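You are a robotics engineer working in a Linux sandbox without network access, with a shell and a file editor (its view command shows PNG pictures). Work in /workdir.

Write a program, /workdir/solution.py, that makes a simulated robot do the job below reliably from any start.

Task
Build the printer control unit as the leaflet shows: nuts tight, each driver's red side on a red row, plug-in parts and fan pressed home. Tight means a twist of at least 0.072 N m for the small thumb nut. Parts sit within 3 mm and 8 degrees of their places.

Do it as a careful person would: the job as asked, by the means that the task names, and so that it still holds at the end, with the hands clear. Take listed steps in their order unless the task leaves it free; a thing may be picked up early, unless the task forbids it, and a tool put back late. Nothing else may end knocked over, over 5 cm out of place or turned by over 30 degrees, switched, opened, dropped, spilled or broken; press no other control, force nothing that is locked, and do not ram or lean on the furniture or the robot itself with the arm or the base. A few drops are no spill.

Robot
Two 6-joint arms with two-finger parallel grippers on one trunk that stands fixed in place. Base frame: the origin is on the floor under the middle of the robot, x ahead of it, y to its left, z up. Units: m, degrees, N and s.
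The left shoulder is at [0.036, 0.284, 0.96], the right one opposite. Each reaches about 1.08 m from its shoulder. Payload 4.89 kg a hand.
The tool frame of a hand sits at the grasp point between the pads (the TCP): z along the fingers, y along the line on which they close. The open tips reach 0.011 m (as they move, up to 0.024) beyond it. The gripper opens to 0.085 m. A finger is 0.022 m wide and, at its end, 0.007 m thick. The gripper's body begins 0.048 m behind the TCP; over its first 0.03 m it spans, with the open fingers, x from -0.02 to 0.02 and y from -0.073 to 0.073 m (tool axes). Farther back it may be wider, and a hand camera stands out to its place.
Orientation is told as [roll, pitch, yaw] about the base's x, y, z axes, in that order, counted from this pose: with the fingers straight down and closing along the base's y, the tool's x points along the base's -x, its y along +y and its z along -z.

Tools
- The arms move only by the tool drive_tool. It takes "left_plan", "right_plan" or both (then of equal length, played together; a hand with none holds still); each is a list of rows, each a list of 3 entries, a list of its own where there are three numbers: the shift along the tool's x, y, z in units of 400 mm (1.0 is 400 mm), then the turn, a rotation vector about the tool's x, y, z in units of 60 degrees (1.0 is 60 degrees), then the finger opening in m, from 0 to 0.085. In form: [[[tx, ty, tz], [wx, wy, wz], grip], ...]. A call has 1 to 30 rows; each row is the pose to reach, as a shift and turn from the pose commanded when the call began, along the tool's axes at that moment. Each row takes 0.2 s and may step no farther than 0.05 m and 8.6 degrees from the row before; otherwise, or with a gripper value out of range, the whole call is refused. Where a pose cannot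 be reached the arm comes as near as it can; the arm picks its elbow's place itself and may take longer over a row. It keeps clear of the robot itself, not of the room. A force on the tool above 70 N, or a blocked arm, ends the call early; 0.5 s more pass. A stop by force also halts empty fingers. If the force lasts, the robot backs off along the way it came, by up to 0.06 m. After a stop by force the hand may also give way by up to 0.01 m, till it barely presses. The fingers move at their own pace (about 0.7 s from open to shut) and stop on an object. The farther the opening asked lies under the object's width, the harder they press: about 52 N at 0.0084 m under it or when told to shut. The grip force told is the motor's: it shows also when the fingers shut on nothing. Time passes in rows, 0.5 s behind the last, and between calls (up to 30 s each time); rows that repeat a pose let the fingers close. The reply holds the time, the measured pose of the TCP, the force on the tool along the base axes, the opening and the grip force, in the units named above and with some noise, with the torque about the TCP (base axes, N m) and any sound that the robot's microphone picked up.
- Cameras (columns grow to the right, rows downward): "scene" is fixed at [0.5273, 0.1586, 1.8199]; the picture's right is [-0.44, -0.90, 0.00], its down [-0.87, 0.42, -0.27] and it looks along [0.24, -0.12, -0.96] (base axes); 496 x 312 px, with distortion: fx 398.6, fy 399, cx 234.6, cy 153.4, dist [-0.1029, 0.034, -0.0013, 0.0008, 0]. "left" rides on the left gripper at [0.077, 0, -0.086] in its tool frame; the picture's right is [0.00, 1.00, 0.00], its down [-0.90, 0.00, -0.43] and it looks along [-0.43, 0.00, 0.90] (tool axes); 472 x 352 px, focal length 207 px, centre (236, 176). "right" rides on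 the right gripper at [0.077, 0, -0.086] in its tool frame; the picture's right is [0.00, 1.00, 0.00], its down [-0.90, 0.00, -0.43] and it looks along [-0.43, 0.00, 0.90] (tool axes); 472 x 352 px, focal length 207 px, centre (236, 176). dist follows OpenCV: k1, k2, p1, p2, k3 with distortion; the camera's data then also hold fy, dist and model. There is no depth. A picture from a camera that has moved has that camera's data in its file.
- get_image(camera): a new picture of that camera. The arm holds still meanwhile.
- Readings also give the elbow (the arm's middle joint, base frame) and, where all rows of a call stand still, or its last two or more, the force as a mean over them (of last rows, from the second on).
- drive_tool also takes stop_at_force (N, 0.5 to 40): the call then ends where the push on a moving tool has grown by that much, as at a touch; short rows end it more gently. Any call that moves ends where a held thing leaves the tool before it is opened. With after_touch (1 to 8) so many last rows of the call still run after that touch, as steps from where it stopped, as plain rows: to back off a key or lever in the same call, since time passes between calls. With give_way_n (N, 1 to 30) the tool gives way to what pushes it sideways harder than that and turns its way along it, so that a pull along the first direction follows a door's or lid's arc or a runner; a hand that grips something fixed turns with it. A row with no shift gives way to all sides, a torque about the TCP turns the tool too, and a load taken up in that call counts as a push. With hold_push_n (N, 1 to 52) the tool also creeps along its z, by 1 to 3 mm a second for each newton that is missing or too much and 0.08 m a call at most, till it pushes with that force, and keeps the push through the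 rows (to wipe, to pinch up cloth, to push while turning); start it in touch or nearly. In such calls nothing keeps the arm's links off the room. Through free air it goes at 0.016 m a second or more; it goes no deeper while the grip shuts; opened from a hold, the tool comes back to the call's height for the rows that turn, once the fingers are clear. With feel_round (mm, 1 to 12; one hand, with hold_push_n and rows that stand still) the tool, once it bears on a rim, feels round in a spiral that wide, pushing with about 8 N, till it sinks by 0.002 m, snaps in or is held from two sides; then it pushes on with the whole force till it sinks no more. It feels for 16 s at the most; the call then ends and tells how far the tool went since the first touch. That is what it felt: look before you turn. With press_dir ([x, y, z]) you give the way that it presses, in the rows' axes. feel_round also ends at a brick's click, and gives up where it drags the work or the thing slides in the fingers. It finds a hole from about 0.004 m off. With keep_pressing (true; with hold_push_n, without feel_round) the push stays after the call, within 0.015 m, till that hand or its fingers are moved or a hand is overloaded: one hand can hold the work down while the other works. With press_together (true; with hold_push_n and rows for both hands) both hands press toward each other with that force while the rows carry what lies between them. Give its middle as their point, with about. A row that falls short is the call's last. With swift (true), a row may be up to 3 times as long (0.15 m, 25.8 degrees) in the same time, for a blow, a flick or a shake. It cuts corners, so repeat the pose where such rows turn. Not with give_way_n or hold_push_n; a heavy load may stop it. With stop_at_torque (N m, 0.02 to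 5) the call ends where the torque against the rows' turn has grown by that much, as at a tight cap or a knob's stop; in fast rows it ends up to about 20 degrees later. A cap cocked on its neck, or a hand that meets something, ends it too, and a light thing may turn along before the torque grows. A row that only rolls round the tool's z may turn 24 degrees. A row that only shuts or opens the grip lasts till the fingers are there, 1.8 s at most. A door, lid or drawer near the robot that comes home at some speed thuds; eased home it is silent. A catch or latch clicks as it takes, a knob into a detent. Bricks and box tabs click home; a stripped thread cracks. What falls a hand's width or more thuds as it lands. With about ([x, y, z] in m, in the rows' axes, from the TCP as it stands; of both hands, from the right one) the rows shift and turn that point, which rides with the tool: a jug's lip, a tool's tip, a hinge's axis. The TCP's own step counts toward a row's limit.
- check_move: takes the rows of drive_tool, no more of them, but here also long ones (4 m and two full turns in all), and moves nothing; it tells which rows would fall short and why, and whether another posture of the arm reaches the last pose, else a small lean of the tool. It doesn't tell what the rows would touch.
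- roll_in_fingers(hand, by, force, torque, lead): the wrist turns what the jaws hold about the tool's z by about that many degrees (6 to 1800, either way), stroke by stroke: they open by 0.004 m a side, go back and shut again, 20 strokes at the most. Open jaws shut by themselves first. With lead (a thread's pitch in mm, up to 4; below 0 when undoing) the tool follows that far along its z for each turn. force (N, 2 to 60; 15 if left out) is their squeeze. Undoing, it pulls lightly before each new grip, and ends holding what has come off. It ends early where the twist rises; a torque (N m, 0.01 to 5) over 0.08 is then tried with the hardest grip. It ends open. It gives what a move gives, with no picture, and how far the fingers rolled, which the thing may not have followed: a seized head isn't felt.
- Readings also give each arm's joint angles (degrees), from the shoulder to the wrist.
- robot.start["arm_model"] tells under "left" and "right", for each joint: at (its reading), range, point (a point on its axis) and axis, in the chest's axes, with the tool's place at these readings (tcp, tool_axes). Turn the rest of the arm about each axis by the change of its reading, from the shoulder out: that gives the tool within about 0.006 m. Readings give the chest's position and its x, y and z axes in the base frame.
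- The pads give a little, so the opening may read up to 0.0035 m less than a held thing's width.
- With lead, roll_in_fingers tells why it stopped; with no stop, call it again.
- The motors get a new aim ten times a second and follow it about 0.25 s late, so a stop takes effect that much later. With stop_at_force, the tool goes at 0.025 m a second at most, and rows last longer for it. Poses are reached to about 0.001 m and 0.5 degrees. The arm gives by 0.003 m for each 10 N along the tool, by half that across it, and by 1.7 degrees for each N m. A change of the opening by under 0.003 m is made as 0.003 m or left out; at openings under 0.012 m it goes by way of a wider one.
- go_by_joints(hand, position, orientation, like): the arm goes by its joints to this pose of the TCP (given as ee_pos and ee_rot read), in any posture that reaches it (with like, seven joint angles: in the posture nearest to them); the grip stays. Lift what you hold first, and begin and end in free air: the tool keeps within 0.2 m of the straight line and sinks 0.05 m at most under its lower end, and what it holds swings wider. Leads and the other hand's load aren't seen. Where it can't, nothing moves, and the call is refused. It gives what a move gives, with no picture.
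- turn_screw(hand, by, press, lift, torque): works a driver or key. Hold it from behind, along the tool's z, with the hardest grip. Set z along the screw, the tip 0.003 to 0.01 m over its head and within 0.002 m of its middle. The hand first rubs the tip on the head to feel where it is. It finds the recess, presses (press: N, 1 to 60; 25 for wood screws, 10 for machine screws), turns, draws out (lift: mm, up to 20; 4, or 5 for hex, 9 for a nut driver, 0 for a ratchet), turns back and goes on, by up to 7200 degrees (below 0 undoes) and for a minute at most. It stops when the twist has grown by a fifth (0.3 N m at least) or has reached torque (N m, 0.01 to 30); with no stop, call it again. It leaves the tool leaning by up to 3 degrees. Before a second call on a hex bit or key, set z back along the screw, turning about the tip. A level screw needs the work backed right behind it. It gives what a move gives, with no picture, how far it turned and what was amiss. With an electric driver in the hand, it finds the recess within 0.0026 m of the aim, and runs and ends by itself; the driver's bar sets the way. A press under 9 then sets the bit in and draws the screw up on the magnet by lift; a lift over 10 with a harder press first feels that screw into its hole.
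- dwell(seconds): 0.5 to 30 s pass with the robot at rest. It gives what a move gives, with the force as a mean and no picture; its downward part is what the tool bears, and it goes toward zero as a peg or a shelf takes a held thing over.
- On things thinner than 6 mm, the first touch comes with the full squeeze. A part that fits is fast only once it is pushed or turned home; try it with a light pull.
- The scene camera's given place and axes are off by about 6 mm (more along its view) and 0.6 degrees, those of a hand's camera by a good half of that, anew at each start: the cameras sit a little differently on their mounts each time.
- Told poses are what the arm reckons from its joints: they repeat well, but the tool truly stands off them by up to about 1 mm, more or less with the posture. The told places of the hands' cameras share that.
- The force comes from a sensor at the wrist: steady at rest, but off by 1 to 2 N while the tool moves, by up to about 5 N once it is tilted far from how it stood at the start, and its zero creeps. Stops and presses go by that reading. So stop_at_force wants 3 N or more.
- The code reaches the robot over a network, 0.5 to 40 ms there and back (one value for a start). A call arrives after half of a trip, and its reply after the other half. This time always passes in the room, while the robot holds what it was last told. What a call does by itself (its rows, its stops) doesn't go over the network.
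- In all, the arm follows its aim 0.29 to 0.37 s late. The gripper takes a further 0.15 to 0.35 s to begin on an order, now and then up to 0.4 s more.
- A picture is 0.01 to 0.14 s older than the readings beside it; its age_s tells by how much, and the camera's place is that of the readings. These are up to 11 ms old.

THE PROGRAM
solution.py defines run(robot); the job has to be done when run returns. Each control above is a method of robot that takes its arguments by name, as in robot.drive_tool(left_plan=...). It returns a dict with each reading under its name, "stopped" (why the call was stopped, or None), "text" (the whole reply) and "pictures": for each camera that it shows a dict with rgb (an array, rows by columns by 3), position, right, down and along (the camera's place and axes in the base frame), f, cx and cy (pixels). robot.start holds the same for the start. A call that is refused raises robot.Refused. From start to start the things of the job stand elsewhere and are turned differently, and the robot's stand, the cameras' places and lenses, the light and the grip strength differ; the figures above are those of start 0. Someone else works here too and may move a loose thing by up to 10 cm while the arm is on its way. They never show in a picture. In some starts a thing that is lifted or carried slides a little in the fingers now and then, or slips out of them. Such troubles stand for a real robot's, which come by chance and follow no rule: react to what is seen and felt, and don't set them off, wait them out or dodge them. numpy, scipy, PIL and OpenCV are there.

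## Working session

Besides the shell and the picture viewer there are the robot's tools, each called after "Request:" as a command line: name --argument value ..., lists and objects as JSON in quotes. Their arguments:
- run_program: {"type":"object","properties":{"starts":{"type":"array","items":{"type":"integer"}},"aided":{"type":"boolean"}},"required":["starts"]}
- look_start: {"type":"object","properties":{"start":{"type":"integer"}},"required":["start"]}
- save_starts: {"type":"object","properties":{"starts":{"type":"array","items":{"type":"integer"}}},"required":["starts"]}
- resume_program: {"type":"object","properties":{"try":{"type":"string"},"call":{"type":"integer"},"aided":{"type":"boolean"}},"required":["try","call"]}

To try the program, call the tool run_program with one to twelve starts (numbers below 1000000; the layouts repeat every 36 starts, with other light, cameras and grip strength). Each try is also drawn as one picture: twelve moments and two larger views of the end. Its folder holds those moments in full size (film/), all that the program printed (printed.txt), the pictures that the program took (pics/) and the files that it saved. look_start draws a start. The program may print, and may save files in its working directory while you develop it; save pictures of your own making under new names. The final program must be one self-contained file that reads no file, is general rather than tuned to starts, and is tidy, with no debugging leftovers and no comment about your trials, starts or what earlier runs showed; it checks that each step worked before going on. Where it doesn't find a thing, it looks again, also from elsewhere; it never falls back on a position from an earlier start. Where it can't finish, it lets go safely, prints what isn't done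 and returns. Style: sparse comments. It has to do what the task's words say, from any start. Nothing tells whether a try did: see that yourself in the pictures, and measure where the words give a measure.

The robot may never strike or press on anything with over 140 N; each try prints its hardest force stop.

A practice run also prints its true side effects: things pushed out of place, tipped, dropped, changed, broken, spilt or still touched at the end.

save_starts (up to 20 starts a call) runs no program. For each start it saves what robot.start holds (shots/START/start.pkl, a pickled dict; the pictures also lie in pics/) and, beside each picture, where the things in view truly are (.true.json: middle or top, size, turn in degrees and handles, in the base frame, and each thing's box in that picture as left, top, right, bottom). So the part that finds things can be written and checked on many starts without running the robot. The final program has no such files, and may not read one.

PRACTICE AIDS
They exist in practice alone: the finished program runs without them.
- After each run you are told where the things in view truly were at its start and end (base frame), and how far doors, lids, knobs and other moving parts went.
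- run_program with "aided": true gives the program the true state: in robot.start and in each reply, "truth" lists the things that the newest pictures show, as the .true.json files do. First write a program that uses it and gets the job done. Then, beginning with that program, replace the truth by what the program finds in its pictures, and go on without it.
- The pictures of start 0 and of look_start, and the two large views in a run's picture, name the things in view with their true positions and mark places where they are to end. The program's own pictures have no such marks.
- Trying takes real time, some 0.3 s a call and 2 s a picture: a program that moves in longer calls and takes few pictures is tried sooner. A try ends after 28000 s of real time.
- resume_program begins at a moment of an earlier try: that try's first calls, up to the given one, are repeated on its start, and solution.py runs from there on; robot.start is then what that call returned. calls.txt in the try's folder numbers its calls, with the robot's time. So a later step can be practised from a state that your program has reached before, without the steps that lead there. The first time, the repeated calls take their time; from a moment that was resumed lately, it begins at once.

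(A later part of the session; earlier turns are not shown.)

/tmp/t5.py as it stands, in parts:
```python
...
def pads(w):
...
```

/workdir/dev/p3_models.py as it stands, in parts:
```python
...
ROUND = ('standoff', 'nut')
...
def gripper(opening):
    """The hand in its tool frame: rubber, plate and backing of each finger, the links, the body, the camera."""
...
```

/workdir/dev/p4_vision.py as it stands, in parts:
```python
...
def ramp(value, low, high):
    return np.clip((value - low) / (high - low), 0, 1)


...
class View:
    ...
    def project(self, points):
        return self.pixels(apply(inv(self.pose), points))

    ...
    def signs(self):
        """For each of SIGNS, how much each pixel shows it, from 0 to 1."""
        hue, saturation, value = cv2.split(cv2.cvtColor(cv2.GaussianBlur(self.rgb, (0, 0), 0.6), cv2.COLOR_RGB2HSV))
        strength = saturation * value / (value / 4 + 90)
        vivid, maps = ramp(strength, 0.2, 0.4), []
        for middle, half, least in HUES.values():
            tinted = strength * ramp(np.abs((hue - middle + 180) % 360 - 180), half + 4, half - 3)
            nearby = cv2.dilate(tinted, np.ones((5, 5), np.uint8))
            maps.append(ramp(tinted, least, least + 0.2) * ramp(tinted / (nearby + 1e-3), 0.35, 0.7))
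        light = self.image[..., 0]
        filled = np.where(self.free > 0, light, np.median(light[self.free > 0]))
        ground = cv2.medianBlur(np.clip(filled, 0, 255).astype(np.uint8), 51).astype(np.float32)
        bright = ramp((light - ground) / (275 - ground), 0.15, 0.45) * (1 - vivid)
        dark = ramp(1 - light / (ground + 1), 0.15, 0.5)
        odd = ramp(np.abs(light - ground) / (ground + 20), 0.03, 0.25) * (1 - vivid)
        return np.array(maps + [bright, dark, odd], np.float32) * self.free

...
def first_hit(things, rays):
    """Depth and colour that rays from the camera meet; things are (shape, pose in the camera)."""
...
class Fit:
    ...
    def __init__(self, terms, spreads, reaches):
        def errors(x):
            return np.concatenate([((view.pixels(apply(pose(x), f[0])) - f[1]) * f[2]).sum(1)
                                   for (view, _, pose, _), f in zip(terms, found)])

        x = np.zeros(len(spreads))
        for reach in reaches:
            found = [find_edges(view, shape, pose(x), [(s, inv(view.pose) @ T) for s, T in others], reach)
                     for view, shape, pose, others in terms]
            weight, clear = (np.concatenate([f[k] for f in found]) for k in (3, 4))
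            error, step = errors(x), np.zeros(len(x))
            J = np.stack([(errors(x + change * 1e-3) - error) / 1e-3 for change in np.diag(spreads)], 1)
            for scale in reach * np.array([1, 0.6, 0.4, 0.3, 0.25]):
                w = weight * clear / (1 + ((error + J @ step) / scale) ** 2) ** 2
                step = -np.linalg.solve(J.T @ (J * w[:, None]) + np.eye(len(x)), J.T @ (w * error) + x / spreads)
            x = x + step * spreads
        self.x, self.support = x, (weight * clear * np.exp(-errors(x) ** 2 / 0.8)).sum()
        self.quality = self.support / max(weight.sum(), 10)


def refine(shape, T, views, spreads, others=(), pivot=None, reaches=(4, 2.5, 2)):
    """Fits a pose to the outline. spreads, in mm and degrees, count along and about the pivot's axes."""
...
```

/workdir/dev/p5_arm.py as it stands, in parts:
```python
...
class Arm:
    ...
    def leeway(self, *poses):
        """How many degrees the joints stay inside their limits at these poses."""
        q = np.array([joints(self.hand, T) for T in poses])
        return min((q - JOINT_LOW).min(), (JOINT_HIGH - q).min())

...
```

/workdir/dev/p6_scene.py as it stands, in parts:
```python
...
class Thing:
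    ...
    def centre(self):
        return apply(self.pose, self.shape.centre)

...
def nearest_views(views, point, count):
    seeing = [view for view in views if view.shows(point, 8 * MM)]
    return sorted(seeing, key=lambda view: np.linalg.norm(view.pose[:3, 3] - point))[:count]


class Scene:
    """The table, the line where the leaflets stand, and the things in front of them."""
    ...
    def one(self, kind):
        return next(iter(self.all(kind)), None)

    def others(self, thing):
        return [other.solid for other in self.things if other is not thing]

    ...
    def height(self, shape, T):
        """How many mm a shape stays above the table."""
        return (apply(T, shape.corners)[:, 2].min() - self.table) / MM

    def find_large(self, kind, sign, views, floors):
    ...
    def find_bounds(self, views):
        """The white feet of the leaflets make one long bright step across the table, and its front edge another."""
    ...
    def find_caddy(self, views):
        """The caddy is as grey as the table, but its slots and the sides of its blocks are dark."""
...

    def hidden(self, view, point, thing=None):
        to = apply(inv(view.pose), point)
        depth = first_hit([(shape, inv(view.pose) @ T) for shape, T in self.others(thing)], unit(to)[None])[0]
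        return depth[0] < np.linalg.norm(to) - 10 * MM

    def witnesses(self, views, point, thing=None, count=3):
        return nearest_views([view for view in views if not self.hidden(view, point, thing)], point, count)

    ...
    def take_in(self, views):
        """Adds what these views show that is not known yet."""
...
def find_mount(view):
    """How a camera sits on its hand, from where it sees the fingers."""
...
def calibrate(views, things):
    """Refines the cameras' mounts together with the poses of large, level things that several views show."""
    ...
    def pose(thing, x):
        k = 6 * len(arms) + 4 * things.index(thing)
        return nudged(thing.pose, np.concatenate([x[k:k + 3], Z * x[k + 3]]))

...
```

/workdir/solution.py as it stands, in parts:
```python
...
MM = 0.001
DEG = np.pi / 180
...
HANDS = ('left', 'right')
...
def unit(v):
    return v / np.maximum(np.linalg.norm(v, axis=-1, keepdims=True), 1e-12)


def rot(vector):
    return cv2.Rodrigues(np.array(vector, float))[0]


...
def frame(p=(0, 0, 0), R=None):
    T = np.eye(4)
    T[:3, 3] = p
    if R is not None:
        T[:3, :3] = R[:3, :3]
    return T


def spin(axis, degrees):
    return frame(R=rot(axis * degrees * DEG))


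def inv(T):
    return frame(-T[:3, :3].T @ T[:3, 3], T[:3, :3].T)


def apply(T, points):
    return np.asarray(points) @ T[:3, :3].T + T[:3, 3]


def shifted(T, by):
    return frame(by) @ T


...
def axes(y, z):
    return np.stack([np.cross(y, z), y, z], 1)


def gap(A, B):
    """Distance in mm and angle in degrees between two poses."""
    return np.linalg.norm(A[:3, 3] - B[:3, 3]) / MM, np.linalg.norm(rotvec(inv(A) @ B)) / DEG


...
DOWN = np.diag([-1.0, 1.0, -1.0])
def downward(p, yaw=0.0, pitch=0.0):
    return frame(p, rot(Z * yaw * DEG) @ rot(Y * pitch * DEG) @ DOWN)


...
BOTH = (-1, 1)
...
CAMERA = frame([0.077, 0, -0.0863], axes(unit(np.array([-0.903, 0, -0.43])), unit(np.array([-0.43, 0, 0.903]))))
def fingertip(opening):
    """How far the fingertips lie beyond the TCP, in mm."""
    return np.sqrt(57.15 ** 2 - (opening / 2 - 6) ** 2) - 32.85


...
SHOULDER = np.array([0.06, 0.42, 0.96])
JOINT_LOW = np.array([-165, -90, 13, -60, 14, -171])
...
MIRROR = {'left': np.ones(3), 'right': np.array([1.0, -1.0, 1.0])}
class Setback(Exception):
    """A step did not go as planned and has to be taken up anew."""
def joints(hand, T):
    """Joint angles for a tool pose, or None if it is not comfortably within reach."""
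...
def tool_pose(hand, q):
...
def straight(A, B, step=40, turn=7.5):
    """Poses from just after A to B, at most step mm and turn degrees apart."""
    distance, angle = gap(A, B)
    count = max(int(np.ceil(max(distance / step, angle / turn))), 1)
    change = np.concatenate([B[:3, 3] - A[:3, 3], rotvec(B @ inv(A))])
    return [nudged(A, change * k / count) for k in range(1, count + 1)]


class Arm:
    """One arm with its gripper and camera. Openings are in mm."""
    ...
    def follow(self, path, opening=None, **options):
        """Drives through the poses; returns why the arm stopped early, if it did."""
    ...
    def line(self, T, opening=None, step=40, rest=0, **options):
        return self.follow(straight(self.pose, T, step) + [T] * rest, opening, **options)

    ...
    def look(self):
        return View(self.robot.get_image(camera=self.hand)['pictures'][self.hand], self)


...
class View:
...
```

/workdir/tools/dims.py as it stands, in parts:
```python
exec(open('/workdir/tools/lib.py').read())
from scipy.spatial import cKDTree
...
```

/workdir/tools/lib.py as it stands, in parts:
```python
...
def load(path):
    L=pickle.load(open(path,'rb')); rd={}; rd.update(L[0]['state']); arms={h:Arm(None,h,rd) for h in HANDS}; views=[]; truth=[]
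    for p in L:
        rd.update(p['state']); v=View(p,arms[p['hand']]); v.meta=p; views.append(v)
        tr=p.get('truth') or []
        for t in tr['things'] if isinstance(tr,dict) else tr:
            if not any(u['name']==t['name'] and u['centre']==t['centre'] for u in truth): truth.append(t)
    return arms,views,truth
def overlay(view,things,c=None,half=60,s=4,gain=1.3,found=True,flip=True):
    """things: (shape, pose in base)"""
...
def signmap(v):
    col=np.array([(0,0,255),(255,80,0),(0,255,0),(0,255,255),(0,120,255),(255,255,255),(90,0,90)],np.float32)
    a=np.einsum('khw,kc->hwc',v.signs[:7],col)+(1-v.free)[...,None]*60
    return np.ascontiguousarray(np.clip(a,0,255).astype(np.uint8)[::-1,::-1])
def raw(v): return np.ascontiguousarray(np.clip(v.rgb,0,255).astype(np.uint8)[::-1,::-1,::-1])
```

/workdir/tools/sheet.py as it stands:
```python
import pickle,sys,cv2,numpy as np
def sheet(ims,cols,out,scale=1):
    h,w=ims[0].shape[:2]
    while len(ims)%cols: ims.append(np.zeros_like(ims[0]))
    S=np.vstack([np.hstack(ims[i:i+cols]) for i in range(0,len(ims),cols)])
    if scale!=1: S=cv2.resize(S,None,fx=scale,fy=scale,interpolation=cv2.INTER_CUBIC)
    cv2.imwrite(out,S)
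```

```bash
cd /workdir && cat > dev/p7_grasps.py <<'E'
# ---------------------------------------------------------------- grasps (mm, in the part's frame)

FUSES = ('red fuse', 'blue fuse')
PAD = 11
FROM_ABOVE = {  # closing axis, width, and where the fingertips end; held so, a part can be set in
    'standoff': [(X, 13.1, (0, 0, 2)), (X, 13.1, (0, 0, 7.5))], 'nut': [(X, 15.6, (0, 0, 5)), (X, 15.6, (0, 0, 8.5))],
    'board': [(Y, 56, (0, 0, -3)), (X, 17.5, (0, -17, 3))], 'driver': [(X, 9.4, (0, 0, 8))],
    'plug': [(Y, 15.9, (0, 0, 7.5)), (X, 12.1, (0, 0, 7.5))], 'relay': [(Y, 14.8, (0, 0, 10.5)), (X, 16.2, (0, 0, 10.5))],
    'fan': [(Y, 40, (0, 0, 41)), (X, 44, (0, 0, 34))], **dict.fromkeys(FUSES, [(X, 5.2, (0, 0, 7))])}
FROM_SIDE = {  # closing axis, width, way of approach, fingertips; held so, a part's top is free for the other hand
    'standoff': [(Y, 13.1, X, (6, 0, -6))], 'nut': [(Y, 15.6, X, (7, 0, -5))], 'board': [],
    'driver': [(Y, 20.5, X, (7, 0, -5.5)), (X, 15.25, Y, (0, 9.5, -5.5))],
    'plug': [(Y, 15.9, X, (5.5, 0, -6)), (X, 12.1, Y, (0, 7.5, -6))],
    'relay': [(X, 16.2, Y, (0, 7, -3)), (Y, 14.8, X, (7.5, 0, -3))],
    'fan': [(Y, 5.5, X, (6, 44.15 * j, 18)) for j in BOTH] + [(X, 44, Y, (0, -22, 18))],
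    **dict.fromkeys(FUSES, [(Y, 18.3, X, (3, 0, -6.5)), (X, 3.9, Y, (0, 8.5, -6.5))])}


class Grasp:
    """A tool pose in a part's frame. Its use is 'set', 'pass' to the other hand, or only to 'move' the part."""

    def __init__(self, use, width, closing, approach, tip, lean=0, cost=0.0):
        self.use, self.width, self.cost = use, width, cost + abs(lean) / 30
        shift = PAD * lean / 45
        rise = (PAD - abs(shift)) * abs(np.sin(lean * DEG))
        self.tool = (frame((np.array(tip) - approach * rise) * MM, axes(closing, approach)) @ spin(Y, lean)
                     @ frame(np.array([shift, 0, -fingertip(width)]) * MM))


def turns(kind):
    """The turns about its own axis after which a part's faces lie as before."""
    return [rot(Z * yaw * DEG) for yaw in range(0, 360, 15 if kind in ROUND else 180)]


@functools.lru_cache
def top_grasps(kind):
    leans = (0, -10, 10, -20, 20) if kind in ('board', 'standoff') else (0,)
    return [Grasp('set', width, R @ closing, -Z, tip, lean, 0.4 * rank)
            for rank, (closing, width, tip) in enumerate(FROM_ABOVE[kind]) for R in turns(kind) for lean in leans]


@functools.lru_cache
def side_grasps(kind):
    return [Grasp('pass', width, R @ np.cross(Z, approach), R @ approach, R @ tip, cost=1)
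            for _, width, approach, tip in FROM_SIDE[kind] for R in turns(kind)]


def loose_grasps(thing):
    """Grasps across any pair of upright faces, upright or leaning."""
    shape, down = thing.shape, -thing.pose[2, :3]
    if thing.kind == 'fan':
        pinches = [(Y, 5.5, np.array([0, 44.15 * j, 18])) for j in BOTH] + [(X, 44, np.array([0, 0, 38]))]
    else:
        pinches = [(axis, 2 * shape.extent @ axis / MM, shape.centre / MM) for axis in (X, Y, Z)]
    grasps = []
    for (closing, width, middle), R in itertools.product(pinches, turns(thing.kind)):
        if abs(R @ closing @ down) < 0.55 and width < 60:
            closing = R @ closing * (1 if abs(closing[2]) < 1 else np.sign(R[0, 0]) or 1)
            approach = unit(down - closing * (closing @ down))
            depth = min(((shape.corners / MM - middle) @ down).max() - 0.8, 8)
            grasps += [Grasp('move', width, closing, approach, middle + approach * depth, lean, 3)
                       for lean in (0, -12, 12, -24, 24, -36, 36, -45, 45)]
    return grasps


def bite(shape, tool, width):
    """How many mm the part's faces reach up between the pads."""
    x, y, z = apply(inv(tool), shape.dots).T / MM
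    tip = fingertip(width)
    return min(tip - z[(np.abs(x) < PAD - 0.5) & (np.abs(side * y - width / 2) < 1.2)].min(initial=tip) for side in BOTH)


def above(T, mm):
    """The tool pose drawn back along the fingers."""
    return T @ frame(-Z * mm * MM)


E
cat > dev/p8_job.py <<'E'
# ---------------------------------------------------------------- moving about

class Workcell:
    """Both arms, and what they know of the table."""

    def __init__(self, robot):
        readings = dict(robot.start)
        self.arms = [Arm(robot, hand, readings) for hand in HANDS]
        self.scene = Scene()

    def other(self, arm):
        return self.arms[arm is self.arms[0]]

    def room(self, arm, T, opening):
        """Free mm round the hand and what it holds, the table included."""
        solids = [(gripper(round(opening)), T)] + ([(arm.held.shape, T @ arm.hold)] if arm.held else [])
        return min(min(self.scene.room(*solid), self.scene.height(*solid)) for solid in solids)

    def route(self, arm, T, opening):
        """Poses that lead up, across and down to T, clear of everything known."""
        scene, start, hand = self.scene, arm.pose, gripper(round(opening))
        first, last = joints(arm.hand, start), joints(arm.hand, T)
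        count = int(max(gap(start, T)[0] / 35, np.abs(last - first).max() / 12)) + 1
        stations = [frame(start[:3, 3] * (1 - t) + T[:3, 3] * t, tool_pose(arm.hand, first * (1 - t) + last * t))
                    for t in np.linspace(0, 1, count + 1)]
        ceiling = 35 if arm.held or count < 3 else 100
        lifts = []
        for S in stations:
            S[0, 3] -= max(apply(S, hand.corners)[:, 0].max() + 0.016 - scene.back, 0) * (count > 2)
            lift = max(ceiling - scene.height(hand, S), 0)
            while lift < 150 and self.room(arm, shifted(S, Z * lift * MM), opening) < (15 if count > 2 else 5):
                lift += 10
            lifts.append(lift)
        for k, S in enumerate(stations):
            S[2, 3] += max(lifts[max(k - 1, 0):k + 2]) * MM
            while joints(arm.hand, S)[2] < JOINT_LOW[2]:
                S[:2, 3] += unit(SHOULDER * MIRROR[arm.hand] - S[:3, 3])[:2] * 3 * MM
        path, step = [start], 25 if arm.held else 40
        for S in stations[:1] * 2 + stations[1:] + stations[-1:] + [T]:
            path += straight(path[-1], S, step)
        return path[1:]

    def travel(self, arm, T, opening=None, alone=True):
        if alone:
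            self.park(self.other(arm))
        widest = arm.width if opening is None else max(arm.width, opening)
        stopped = arm.follow(self.route(arm, T, np.clip(widest, 0, 85)) + [T], opening)
        if stopped or gap(arm.pose, T)[0] > 5:
            raise Setback(f'the {arm.hand} arm did not arrive: {stopped}')

    def park(self, arm):
        place = np.array([0.6, 0.44, self.scene.table + 0.2]) * MIRROR[arm.hand]
        if np.linalg.norm(arm.pose[:3, 3] - place) > 0.02:
            self.travel(arm, downward(place), alone=False)

    def vantage(self, point, arms=None, unlike=()):
        """An arm and a pose for a close look at a point, from another side than the given views."""
        options = []
        for arm, yaw, lean, distance in itertools.product(arms or self.arms, range(0, 360, 30), (0, 15, 30), (55, 80, 110)):
            outward = unit((point - SHOULDER * MIRROR[arm.hand]) * (1, 1, 0))
            T = above(frame(point, rot(np.cross(outward, Z) * lean * DEG) @ rot(Z * yaw * DEG) @ DOWN), distance)
            sight = unit(apply(T, CAMERA[:3, 3]) - point)
            if not arm.held and arm.leeway(T, shifted(T, Z * 0.04)) > 0:
                cost = np.abs(joints(arm.hand, T) - joints(arm.hand, arm.pose)).max() / 150 + distance / 40
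                cost += 3 * ramp(sight[2], 0.9, 1) + 3 * ramp(sight[2], 0.7, 0.4)
                cost += sum(3 * ramp(sight @ unit(view.pose[:3, 3] - point), 0.8, 1) for view in unlike)
                options.append((cost, arm, T))
        for _, arm, T in sorted(options, key=lambda option: option[0]):
            if self.room(arm, T, 85) > 10 and not self.scene.hidden(T @ arm.mount, point):
                return arm, T
        raise Setback('found no place to look from')

    def sweep(self):
        """Pictures of the whole table, each arm taking its own half."""
        views = []
        for arm in self.arms:
            for x, pitch, ys in ((0.73, 0, (0.09, 0.29, 0.49)), (0.87, -10, (0.49, 0.29, 0.09))):
                for y in ys:
                    if arm.line(downward(np.array([x, y, 0.9]) * MIRROR[arm.hand], 0, pitch), 85, rest=1):
                        raise Setback('an arm was stopped above the table')
                    views.append(arm.look())
            arm.line(downward(np.array([0.6, 0.44, 0.93]) * MIRROR[arm.hand]))
        return views

    def survey(self):
        scene, views = self.scene, self.sweep()
        for arm in self.arms:
            arm.mount = find_mount([view for view in views if view.arm is arm][1])
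        supply = scene.find_large('supply', 'warm', views, np.arange(0.69, 0.78, 0.02))
        supply.pose = refine(supply.shape, supply.pose, nearest_views(views, supply.centre, 5), (3, 3, 5, 0.05, 0.05, 1)).pose
        scene.table = supply.pose[2, 3]
        scene.find_bounds(views)
        board = scene.find_large('board', 'blue', views, [scene.table + 12 * MM])
        calibrate(views, [supply, board])
        scene.table = supply.pose[2, 3]
        scene.things.append(Thing('rest', board.pose))
        scene.find_caddy(views)
        scene.take_in(views)
E
python3 - <<'E'
p='/workdir/dev/p6_scene.py'; s=open(p).read()
s=s.replace('''    def hidden(self, view, point, thing=None):
        to = apply(inv(view.pose), point)
        depth = first_hit([(shape, inv(view.pose) @ T) for shape, T in self.others(thing)], unit(to)[None])[0]
        return depth[0] < np.linalg.norm(to) - 10 * MM
''','''    def hidden(self, camera, point):
        """Whether something stands between a camera and what lies at a point."""
        to = apply(inv(camera), point)
        solids = [(thing.shape, inv(camera) @ thing.pose) for thing in self.things if np.linalg.norm(thing.centre - point) > 8 * MM]
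        return first_hit(solids, unit(to)[None])[0][0] < np.linalg.norm(to) - 10 * MM
''').replace('''    def witnesses(self, views, point, thing=None, count=3):
        return nearest_views([view for view in views if not self.hidden(view, point, thing)], point, count)''','''    def witnesses(self, views, point, count=3):
        return nearest_views([view for view in views if not self.hidden(view.pose, point)], point, count)''')
open(p,'w').write(s)
E
cat > dev/debug.py <<'E'

# ==== development only
import pickle, time, traceback
np.set_printoptions(precision=4,suppress=True,linewidth=200)
LOG=[]; TAG=['']
NAMES={'power supply':'supply','printer mainboard':'board','nylon standoff':'standoff','small thumb nut':'nut','stepper driver':'driver','red fuse':'red fuse','blue fuse':'blue fuse','yellow relay':'relay','green terminal plug':'plug','orange fan bridge':'fan','grey parts caddy':'caddy'}
def _look(self):
    r=self.robot.get_image(camera=self.hand); p=dict(r['pictures'][self.hand]); v=View(p,self)
    p.update(hand=self.hand,state={k:x for k,x in self.readings.items() if k not in('pictures','text','truth','arm_model')},truth=r.get('truth'),tag=TAG[0],
             mount=self.mount,held=self.held.kind if self.held else None,hold=self.hold)
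    LOG.append(p); v.meta=p; v.number=len(LOG)-1
    return v
Arm.look=_look
def save(): pickle.dump(LOG,open('log.pkl','wb'))
E
cat > dev/g1.py <<'E'
def run(robot):
    w=Workcell(robot)
    try:
        w.survey(); sc=w.scene
        pts=[t.centre for t in sc.things if t.kind not in('supply','rest','caddy') and abs(t.centre[1])<0.6 and (t.kind!='other' or t.centre[1]<0.4)]
        for p in LOG:
            tr=p['truth'] or []
            for t in tr['things'] if isinstance(tr,dict) else tr:
                if NAMES.get(t['name']) not in (None,'supply','caddy') and min(np.linalg.norm(np.array(pts)-t['centre'],axis=1))>0.015: pts.append(np.array(t['centre']))
        pts.sort(key=lambda p:-p[1]); cad=sc.one('caddy')
        for p in pts:
            seen=[]
            for k in range(2 if cad and cad.distance(p)<0.02 else 1):
                try:
                    arm,T=w.vantage(p,[w.arms[int(p[1]<0)]],seen); w.travel(arm,T,85); TAG[0]=p; seen.append(arm.look())
                except Setback as e: print(p,e)
    finally: save()
E
cat > tools/build.sh <<'E'
#!/bin/bash
cd /workdir; cat dev/p[1-9]_*.py > solution.py; for f in "$@"; do cat dev/$f.py >> solution.py; done; python3 -m py_compile solution.py && wc -l solution.py
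E
chmod +x tools/build.sh; tools/build.sh debug g1
```

```text
1207 solution.py
```

Request:
run_program --starts '[0,2,4,5]' --aided true

```text
start 0: the program ran to its end; ended at 103 s after 67 calls; force stops 0; side effects: none; picture: runs/009_start0/film.png
truly, at the start (base frame, m): power supply middle [0.857, 0.002, 0.758], turned -92.0 degrees; printer mainboard middle [0.909, -0.286, 0.747], turned -98.0 degrees; nylon standoff middle [0.657, 0.149, 0.736], turned 104.0 degrees; nylon standoff middle [0.763, -0.062, 0.736], turned 57.0 degrees; nylon standoff middle [0.704, 0.369, 0.736], turned -164.0 degrees; small thumb nut middle [0.829, -0.179, 0.736], turned -139.0 degrees; small thumb nut middle [0.692, -0.389, 0.736], turned -155.0 degrees; small thumb nut middle [0.681, -0.074, 0.736], turned 68.0 degrees; small thumb nut middle [0.738, -0.351, 0.736], turned 165.0 degrees; stepper driver middle [0.769, 0.164, 0.737], turned 17.0 degrees; stepper driver middle [0.946, 0.193, 0.737], turned 2.0 degrees; stepper driver middle [0.89, -0.147, 0.737], turned 105.0 degrees; stepper driver middle [0.774, 0.337, 0.737], turned -6.0 degrees; red fuse middle [0.859, 0.165, 0.737], turned 103.0 degrees; blue fuse middle [0.781, 0.23, 0.732], turned 89.0 degrees; yellow relay middle [0.77, 0.275, 0.737], turned -99.0 degrees
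truly, at the end (base frame, m): power supply middle [0.857, 0.002, 0.758], turned -92.0 degrees; printer mainboard middle [0.909, -0.286, 0.747], turned -98.0 degrees; nylon standoff middle [0.675, 0.057, 0.736], turned 103.0 degrees; nylon standoff middle [0.763, -0.062, 0.736], turned 57.0 degrees; nylon standoff middle [0.704, 0.369, 0.736], turned -164.0 degrees; small thumb nut middle [0.829, -0.179, 0.736], turned -139.0 degrees; small thumb nut middle [0.692, -0.389, 0.736], turned -155.0 degrees; small thumb nut middle [0.681, -0.074, 0.736], turned 68.0 degrees; small thumb nut middle [0.738, -0.351, 0.736], turned 165.0 degrees; stepper driver middle [0.769, 0.164, 0.737], turned 17.0 degrees; stepper driver middle [0.946, 0.193, 0.737], turned 2.0 degrees; stepper driver middle [0.89, -0.147, 0.737], turned 105.0 degrees; stepper driver middle [0.774, 0.337, 0.737], turned -6.0 degrees; red fuse middle [0.859, 0.165, 0.737], turned 103.0 degrees; blue fuse middle [0.781, 0.23, 0.732], turned 89.0 degrees; yellow relay middle [0.77, 0.275, 0.737], turned -99.0 degrees

start 2: the program ran to its end; ended at 116 s after 73 calls; force stops 0; side effects: none; picture: runs/009_start2/film.png
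truly, at the start (base frame, m): power supply middle [0.867, 0.002, 0.758], turned -90.0 degrees; printer mainboard middle [0.807, -0.275, 0.747], turned -77.0 degrees; nylon standoff middle [0.947, 0.13, 0.736], turned 87.0 degrees; nylon standoff middle [0.689, 0.316, 0.736], turned 1.0 degrees; nylon standoff middle [0.762, 0.126, 0.736], turned 41.0 degrees; nylon standoff middle [0.672, 0.252, 0.736], turned -17.0 degrees; small thumb nut middle [0.817, -0.144, 0.736], turned 144.0 degrees; small thumb nut middle [0.667, -0.266, 0.736], turned -122.0 degrees; small thumb nut middle [0.731, 0.174, 0.736], turned -80.0 degrees; small thumb nut middle [0.673, -0.192, 0.736], turned 112.0 degrees; stepper driver middle [0.743, 0.385, 0.737], turned -102.0 degrees; stepper driver middle [0.712, 0.011, 0.737], turned -94.0 degrees; stepper driver middle [0.841, 0.391, 0.737], turned -158.0 degrees; stepper driver middle [0.72, 0.225, 0.737], turned -89.0 degrees; red fuse middle [0.923, 0.23, 0.732], turned 88.0 degrees; blue fuse middle [0.668, 0.195, 0.732], turned 95.0 degrees
truly, at the end (base frame, m): power supply middle [0.867, 0.002, 0.758], turned -90.0 degrees; printer mainboard middle [0.807, -0.275, 0.747], turned -77.0 degrees; nylon standoff middle [0.947, 0.13, 0.736], turned 87.0 degrees; nylon standoff middle [0.689, 0.316, 0.736], turned 1.0 degrees; nylon standoff middle [0.762, 0.126, 0.736], turned 41.0 degrees; nylon standoff middle [0.672, 0.252, 0.736], turned -17.0 degrees; small thumb nut middle [0.817, -0.144, 0.736], turned 144.0 degrees; small thumb nut middle [0.667, -0.266, 0.736], turned -122.0 degrees; small thumb nut middle [0.731, 0.174, 0.736], turned -80.0 degrees; small thumb nut middle [0.673, -0.192, 0.736], turned 112.0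 degrees; stepper driver middle [0.743, 0.385, 0.737], turned -102.0 degrees; stepper driver middle [0.712, 0.011, 0.737], turned -94.0 degrees; stepper driver middle [0.841, 0.391, 0.737], turned -158.0 degrees; stepper driver middle [0.72, 0.225, 0.737], turned -89.0 degrees; red fuse middle [0.923, 0.23, 0.732], turned 88.0 degrees; blue fuse middle [0.668, 0.195, 0.732], turned 95.0 degrees

start 4: the program ran to its end; ended at 115 s after 73 calls; force stops 0; side effects: none; picture: runs/009_start4/film.png
truly, at the start (base frame, m): power supply middle [0.86, -0.1, 0.758], turned -90.0 degrees; printer mainboard middle [0.772, -0.339, 0.747], turned -123.0 degrees; nylon standoff middle [0.768, -0.048, 0.736], turned 80.0 degrees; nylon standoff middle [0.679, 0.005, 0.736], turned -43.0 degrees; nylon standoff middle [0.939, 0.274, 0.736], turned 25.0 degrees; small thumb nut middle [0.695, -0.166, 0.736], turned -27.0 degrees; small thumb nut middle [0.653, -0.298, 0.736], turned -99.0 degrees; small thumb nut middle [0.735, -0.097, 0.736], turned 89.0 degrees; small thumb nut middle [0.932, -0.309, 0.736], turned -159.0 degrees; stepper driver middle [0.801, 0.287, 0.737], turned -40.0 degrees; stepper driver middle [0.727, 0.129, 0.737], turned -70.0 degrees; stepper driver middle [0.765, -0.154, 0.737], turned 95.0 degrees; stepper driver middle [0.74, -0.007, 0.737], turned 99.0 degrees; red fuse middle [0.925, 0.183, 0.732], turned 176.0 degrees; blue fuse middle [0.703, 0.049, 0.732], turned 178.0 degrees; yellow relay middle [0.912, 0.112, 0.742], turned -55.0 degrees
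truly, at the end (base frame, m): power supply middle [0.86, -0.1, 0.758], turned -90.0 degrees; printer mainboard middle [0.772, -0.339, 0.747], turned -123.0 degrees; nylon standoff middle [0.768, -0.048, 0.736], turned 80.0 degrees; nylon standoff middle [0.679, 0.005, 0.736], turned -43.0 degrees; nylon standoff middle [0.939, 0.274, 0.736], turned 25.0 degrees; small thumb nut middle [0.695, -0.166, 0.736], turned -27.0 degrees; small thumb nut middle [0.653, -0.298, 0.736], turned -99.0 degrees; small thumb nut middle [0.735, -0.097, 0.736], turned 89.0 degrees; small thumb nut middle [0.932, -0.309, 0.736], turned -159.0 degrees; stepper driver middle [0.801, 0.287, 0.737], turned -40.0 degrees; stepper driver middle [0.727, 0.129, 0.737], turned -70.0 degrees; stepper driver middle [0.765, -0.154, 0.737], turned 95.0 degrees; stepper driver middle [0.74, -0.007, 0.737], turned 99.0 degrees; red fuse middle [0.925, 0.183, 0.732], turned 176.0 degrees; blue fuse middle [0.703, 0.049, 0.732], turned 178.0 degrees; yellow relay middle [0.912, 0.112, 0.742], turned -55.0 degrees

start 5: the program ran to its end; ended at 100 s after 71 calls; force stops 0; side effects: none; picture: runs/009_start5/film.png
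truly, at the start (base frame, m): power supply middle [0.995, 0.059, 0.758], turned -90.0 degrees; printer mainboard middle [0.987, -0.226, 0.747], turned -93.0 degrees; nylon standoff middle [0.784, -0.105, 0.736], turned 68.0 degrees; nylon standoff middle [0.864, 0.239, 0.736], turned -126.0 degrees; nylon standoff middle [0.895, 0.115, 0.736], turned 151.0 degrees; nylon standoff middle [0.835, 0.053, 0.736], turned 92.0 degrees; small thumb nut middle [0.839, -0.06, 0.736], turned -127.0 degrees; small thumb nut middle [0.895, -0.275, 0.736], turned 29.0 degrees; small thumb nut middle [0.893, -0.314, 0.736], turned -145.0 degrees; small thumb nut middle [0.89, -0.084, 0.736], turned -127.0 degrees; stepper driver middle [0.962, 0.435, 0.737], turned -117.0 degrees; stepper driver middle [1.035, 0.313, 0.737], turned 157.0 degrees; stepper driver middle [0.815, 0.087, 0.737], turned -103.0 degrees; stepper driver middle [0.893, 0.066, 0.737], turned -111.0 degrees; red fuse middle [0.873, 0.134, 0.732], turned -126.0 degrees; blue fuse middle [0.831, 0.345, 0.732], turned 68.0 degrees
truly, at the end (base frame, m): power supply middle [0.995, 0.059, 0.758], turned -90.0 degrees; printer mainboard middle [0.987, -0.226, 0.747], turned -93.0 degrees; nylon standoff middle [0.784, -0.105, 0.736], turned 68.0 degrees; nylon standoff middle [0.864, 0.239, 0.736], turned -126.0 degrees; nylon standoff middle [0.895, 0.115, 0.736], turned 151.0 degrees; nylon standoff middle [0.835, 0.053, 0.736], turned 92.0 degrees; small thumb nut middle [0.839, -0.06, 0.736], turned -127.0 degrees; small thumb nut middle [0.895, -0.275, 0.736], turned 29.0 degrees; small thumb nut middle [0.893, -0.314, 0.736], turned -145.0 degrees; small thumb nut middle [0.89, -0.084, 0.736],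 turned -127.0 degrees; stepper driver middle [0.962, 0.435, 0.737], turned -117.0 degrees; stepper driver middle [1.035, 0.313, 0.737], turned 157.0 degrees; stepper driver middle [0.815, 0.087, 0.737], turned -103.0 degrees; stepper driver middle [0.893, 0.066, 0.737], turned -111.0 degrees; red fuse middle [0.873, 0.134, 0.732], turned -126.0 degrees; blue fuse middle [0.831, 0.345, 0.732], turned 68.0 degrees
```

```bash
cd /workdir && cat runs/009_start*/printed.txt | head; python3 - <<'E'
s=open('tools/lib.py').read()
s=s.replace("v.meta=p; views.append(v)","v.meta=p; views.append(v)\n        if 'mount' in p: arms[p['hand']].mount=p['mount']")
s+='''
NAMES={'power supply':'supply','printer mainboard':'board','nylon standoff':'standoff','small thumb nut':'nut','stepper driver':'driver','red fuse':'red fuse','blue fuse':'blue fuse','yellow relay':'relay','green terminal plug':'plug','orange fan bridge':'fan','grey parts caddy':'caddy'}
def truth_of(v):
    tr=v.meta.get('truth') or []
    return tr['things'] if isinstance(tr,dict) else tr
def grid(ims,cols):
    while len(ims)%cols: ims.append(np.zeros_like(ims[0]))
    cv2.imwrite('/workdir/v/a.png',np.vstack([np.hstack(ims[i:i+cols]) for i in range(0,len(ims),cols)]))
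'''
open('tools/lib.py','w').write(s)
E
cat > /tmp/t8.py <<'E'
exec(open('/workdir/tools/lib.py').read())
ims=[]
for s in (0,2,4,5):
    arms,views,truth=load(f'/workdir/runs/009_start{s}/log.pkl')
    for v in views[12:]:
        ims.append(overlay(v,[],c=v.project(v.meta['tag']),half=32,s=2,gain=1))
grid(ims,12)
E
python3 /tmp/t8.py
```

```text
(no output)
```

View /workdir/v/a.png

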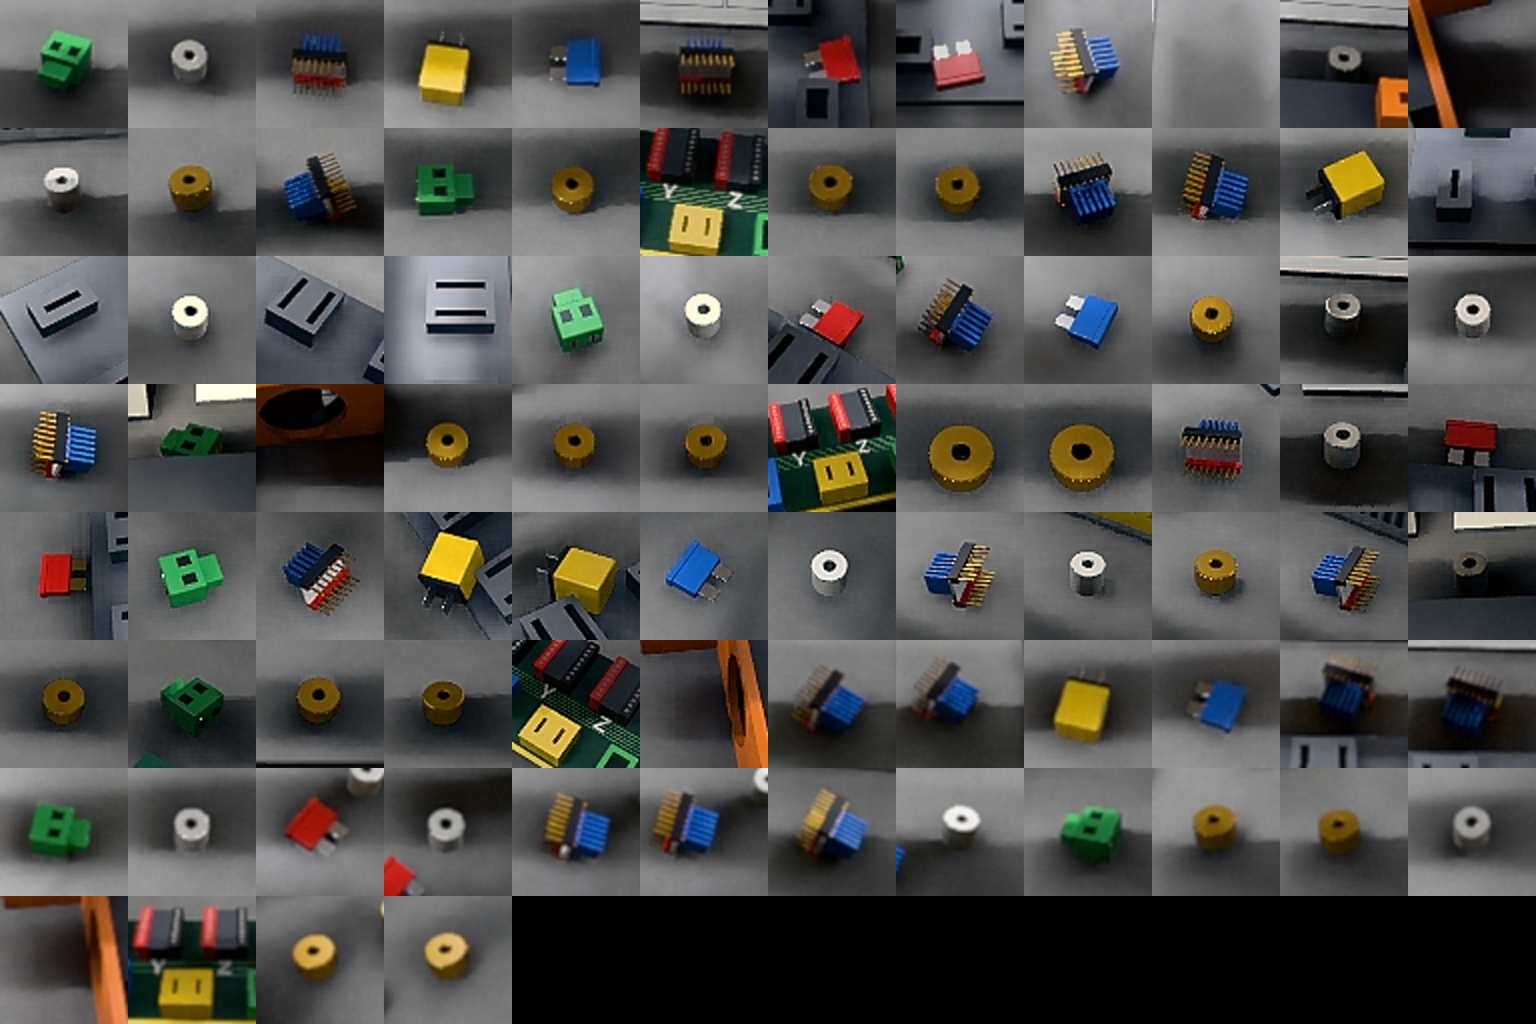

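```bash
cd /workdir && python3 - <<'E'
p='/workdir/dev/p4_vision.py'; s=open(p).read()
s=s.replace('''        bright = ramp((light - ground) / (275 - ground), 0.15, 0.45) * (1 - vivid)
''','''        smooth = cv2.medianBlur(np.where(self.free > 0, light, 255).astype(np.float32), 5)
        around = cv2.morphologyEx(cv2.morphologyEx(smooth, cv2.MORPH_CLOSE, np.ones((5, 5))), cv2.MORPH_OPEN, np.ones((27, 27)))
        bright = ramp((light - around) / np.clip(np.minimum(0.7 * around + 15, 255 - around), 25, None), 0.25, 0.6) * (1 - vivid)
''')
s=s.replace('''        self.quality = self.support / max(weight.sum(), 10)
''','''        self.length = max(weight.sum(), 10)
        self.quality = self.support / self.length
''')
open(p,'w').write(s)
E
cat > /tmp/t9.py <<'E'
exec(open('/workdir/tools/lib.py').read())
ims=[]
for s,ks in ((2,(0,1,4,5)),(4,(5,11))):
    arms,views,truth=load(f'/workdir/runs/009_start{s}/log.pkl')
    for k in ks:
        v=views[k]; a=raw(v); m=signmap(v); ims+= [a,m]
grid([cv2.resize(i,None,fx=0.8,fy=0.8,interpolation=cv2.INTER_AREA) for i in ims],4)
E
python3 /tmp/t9.py
```

```text
(no output)
```

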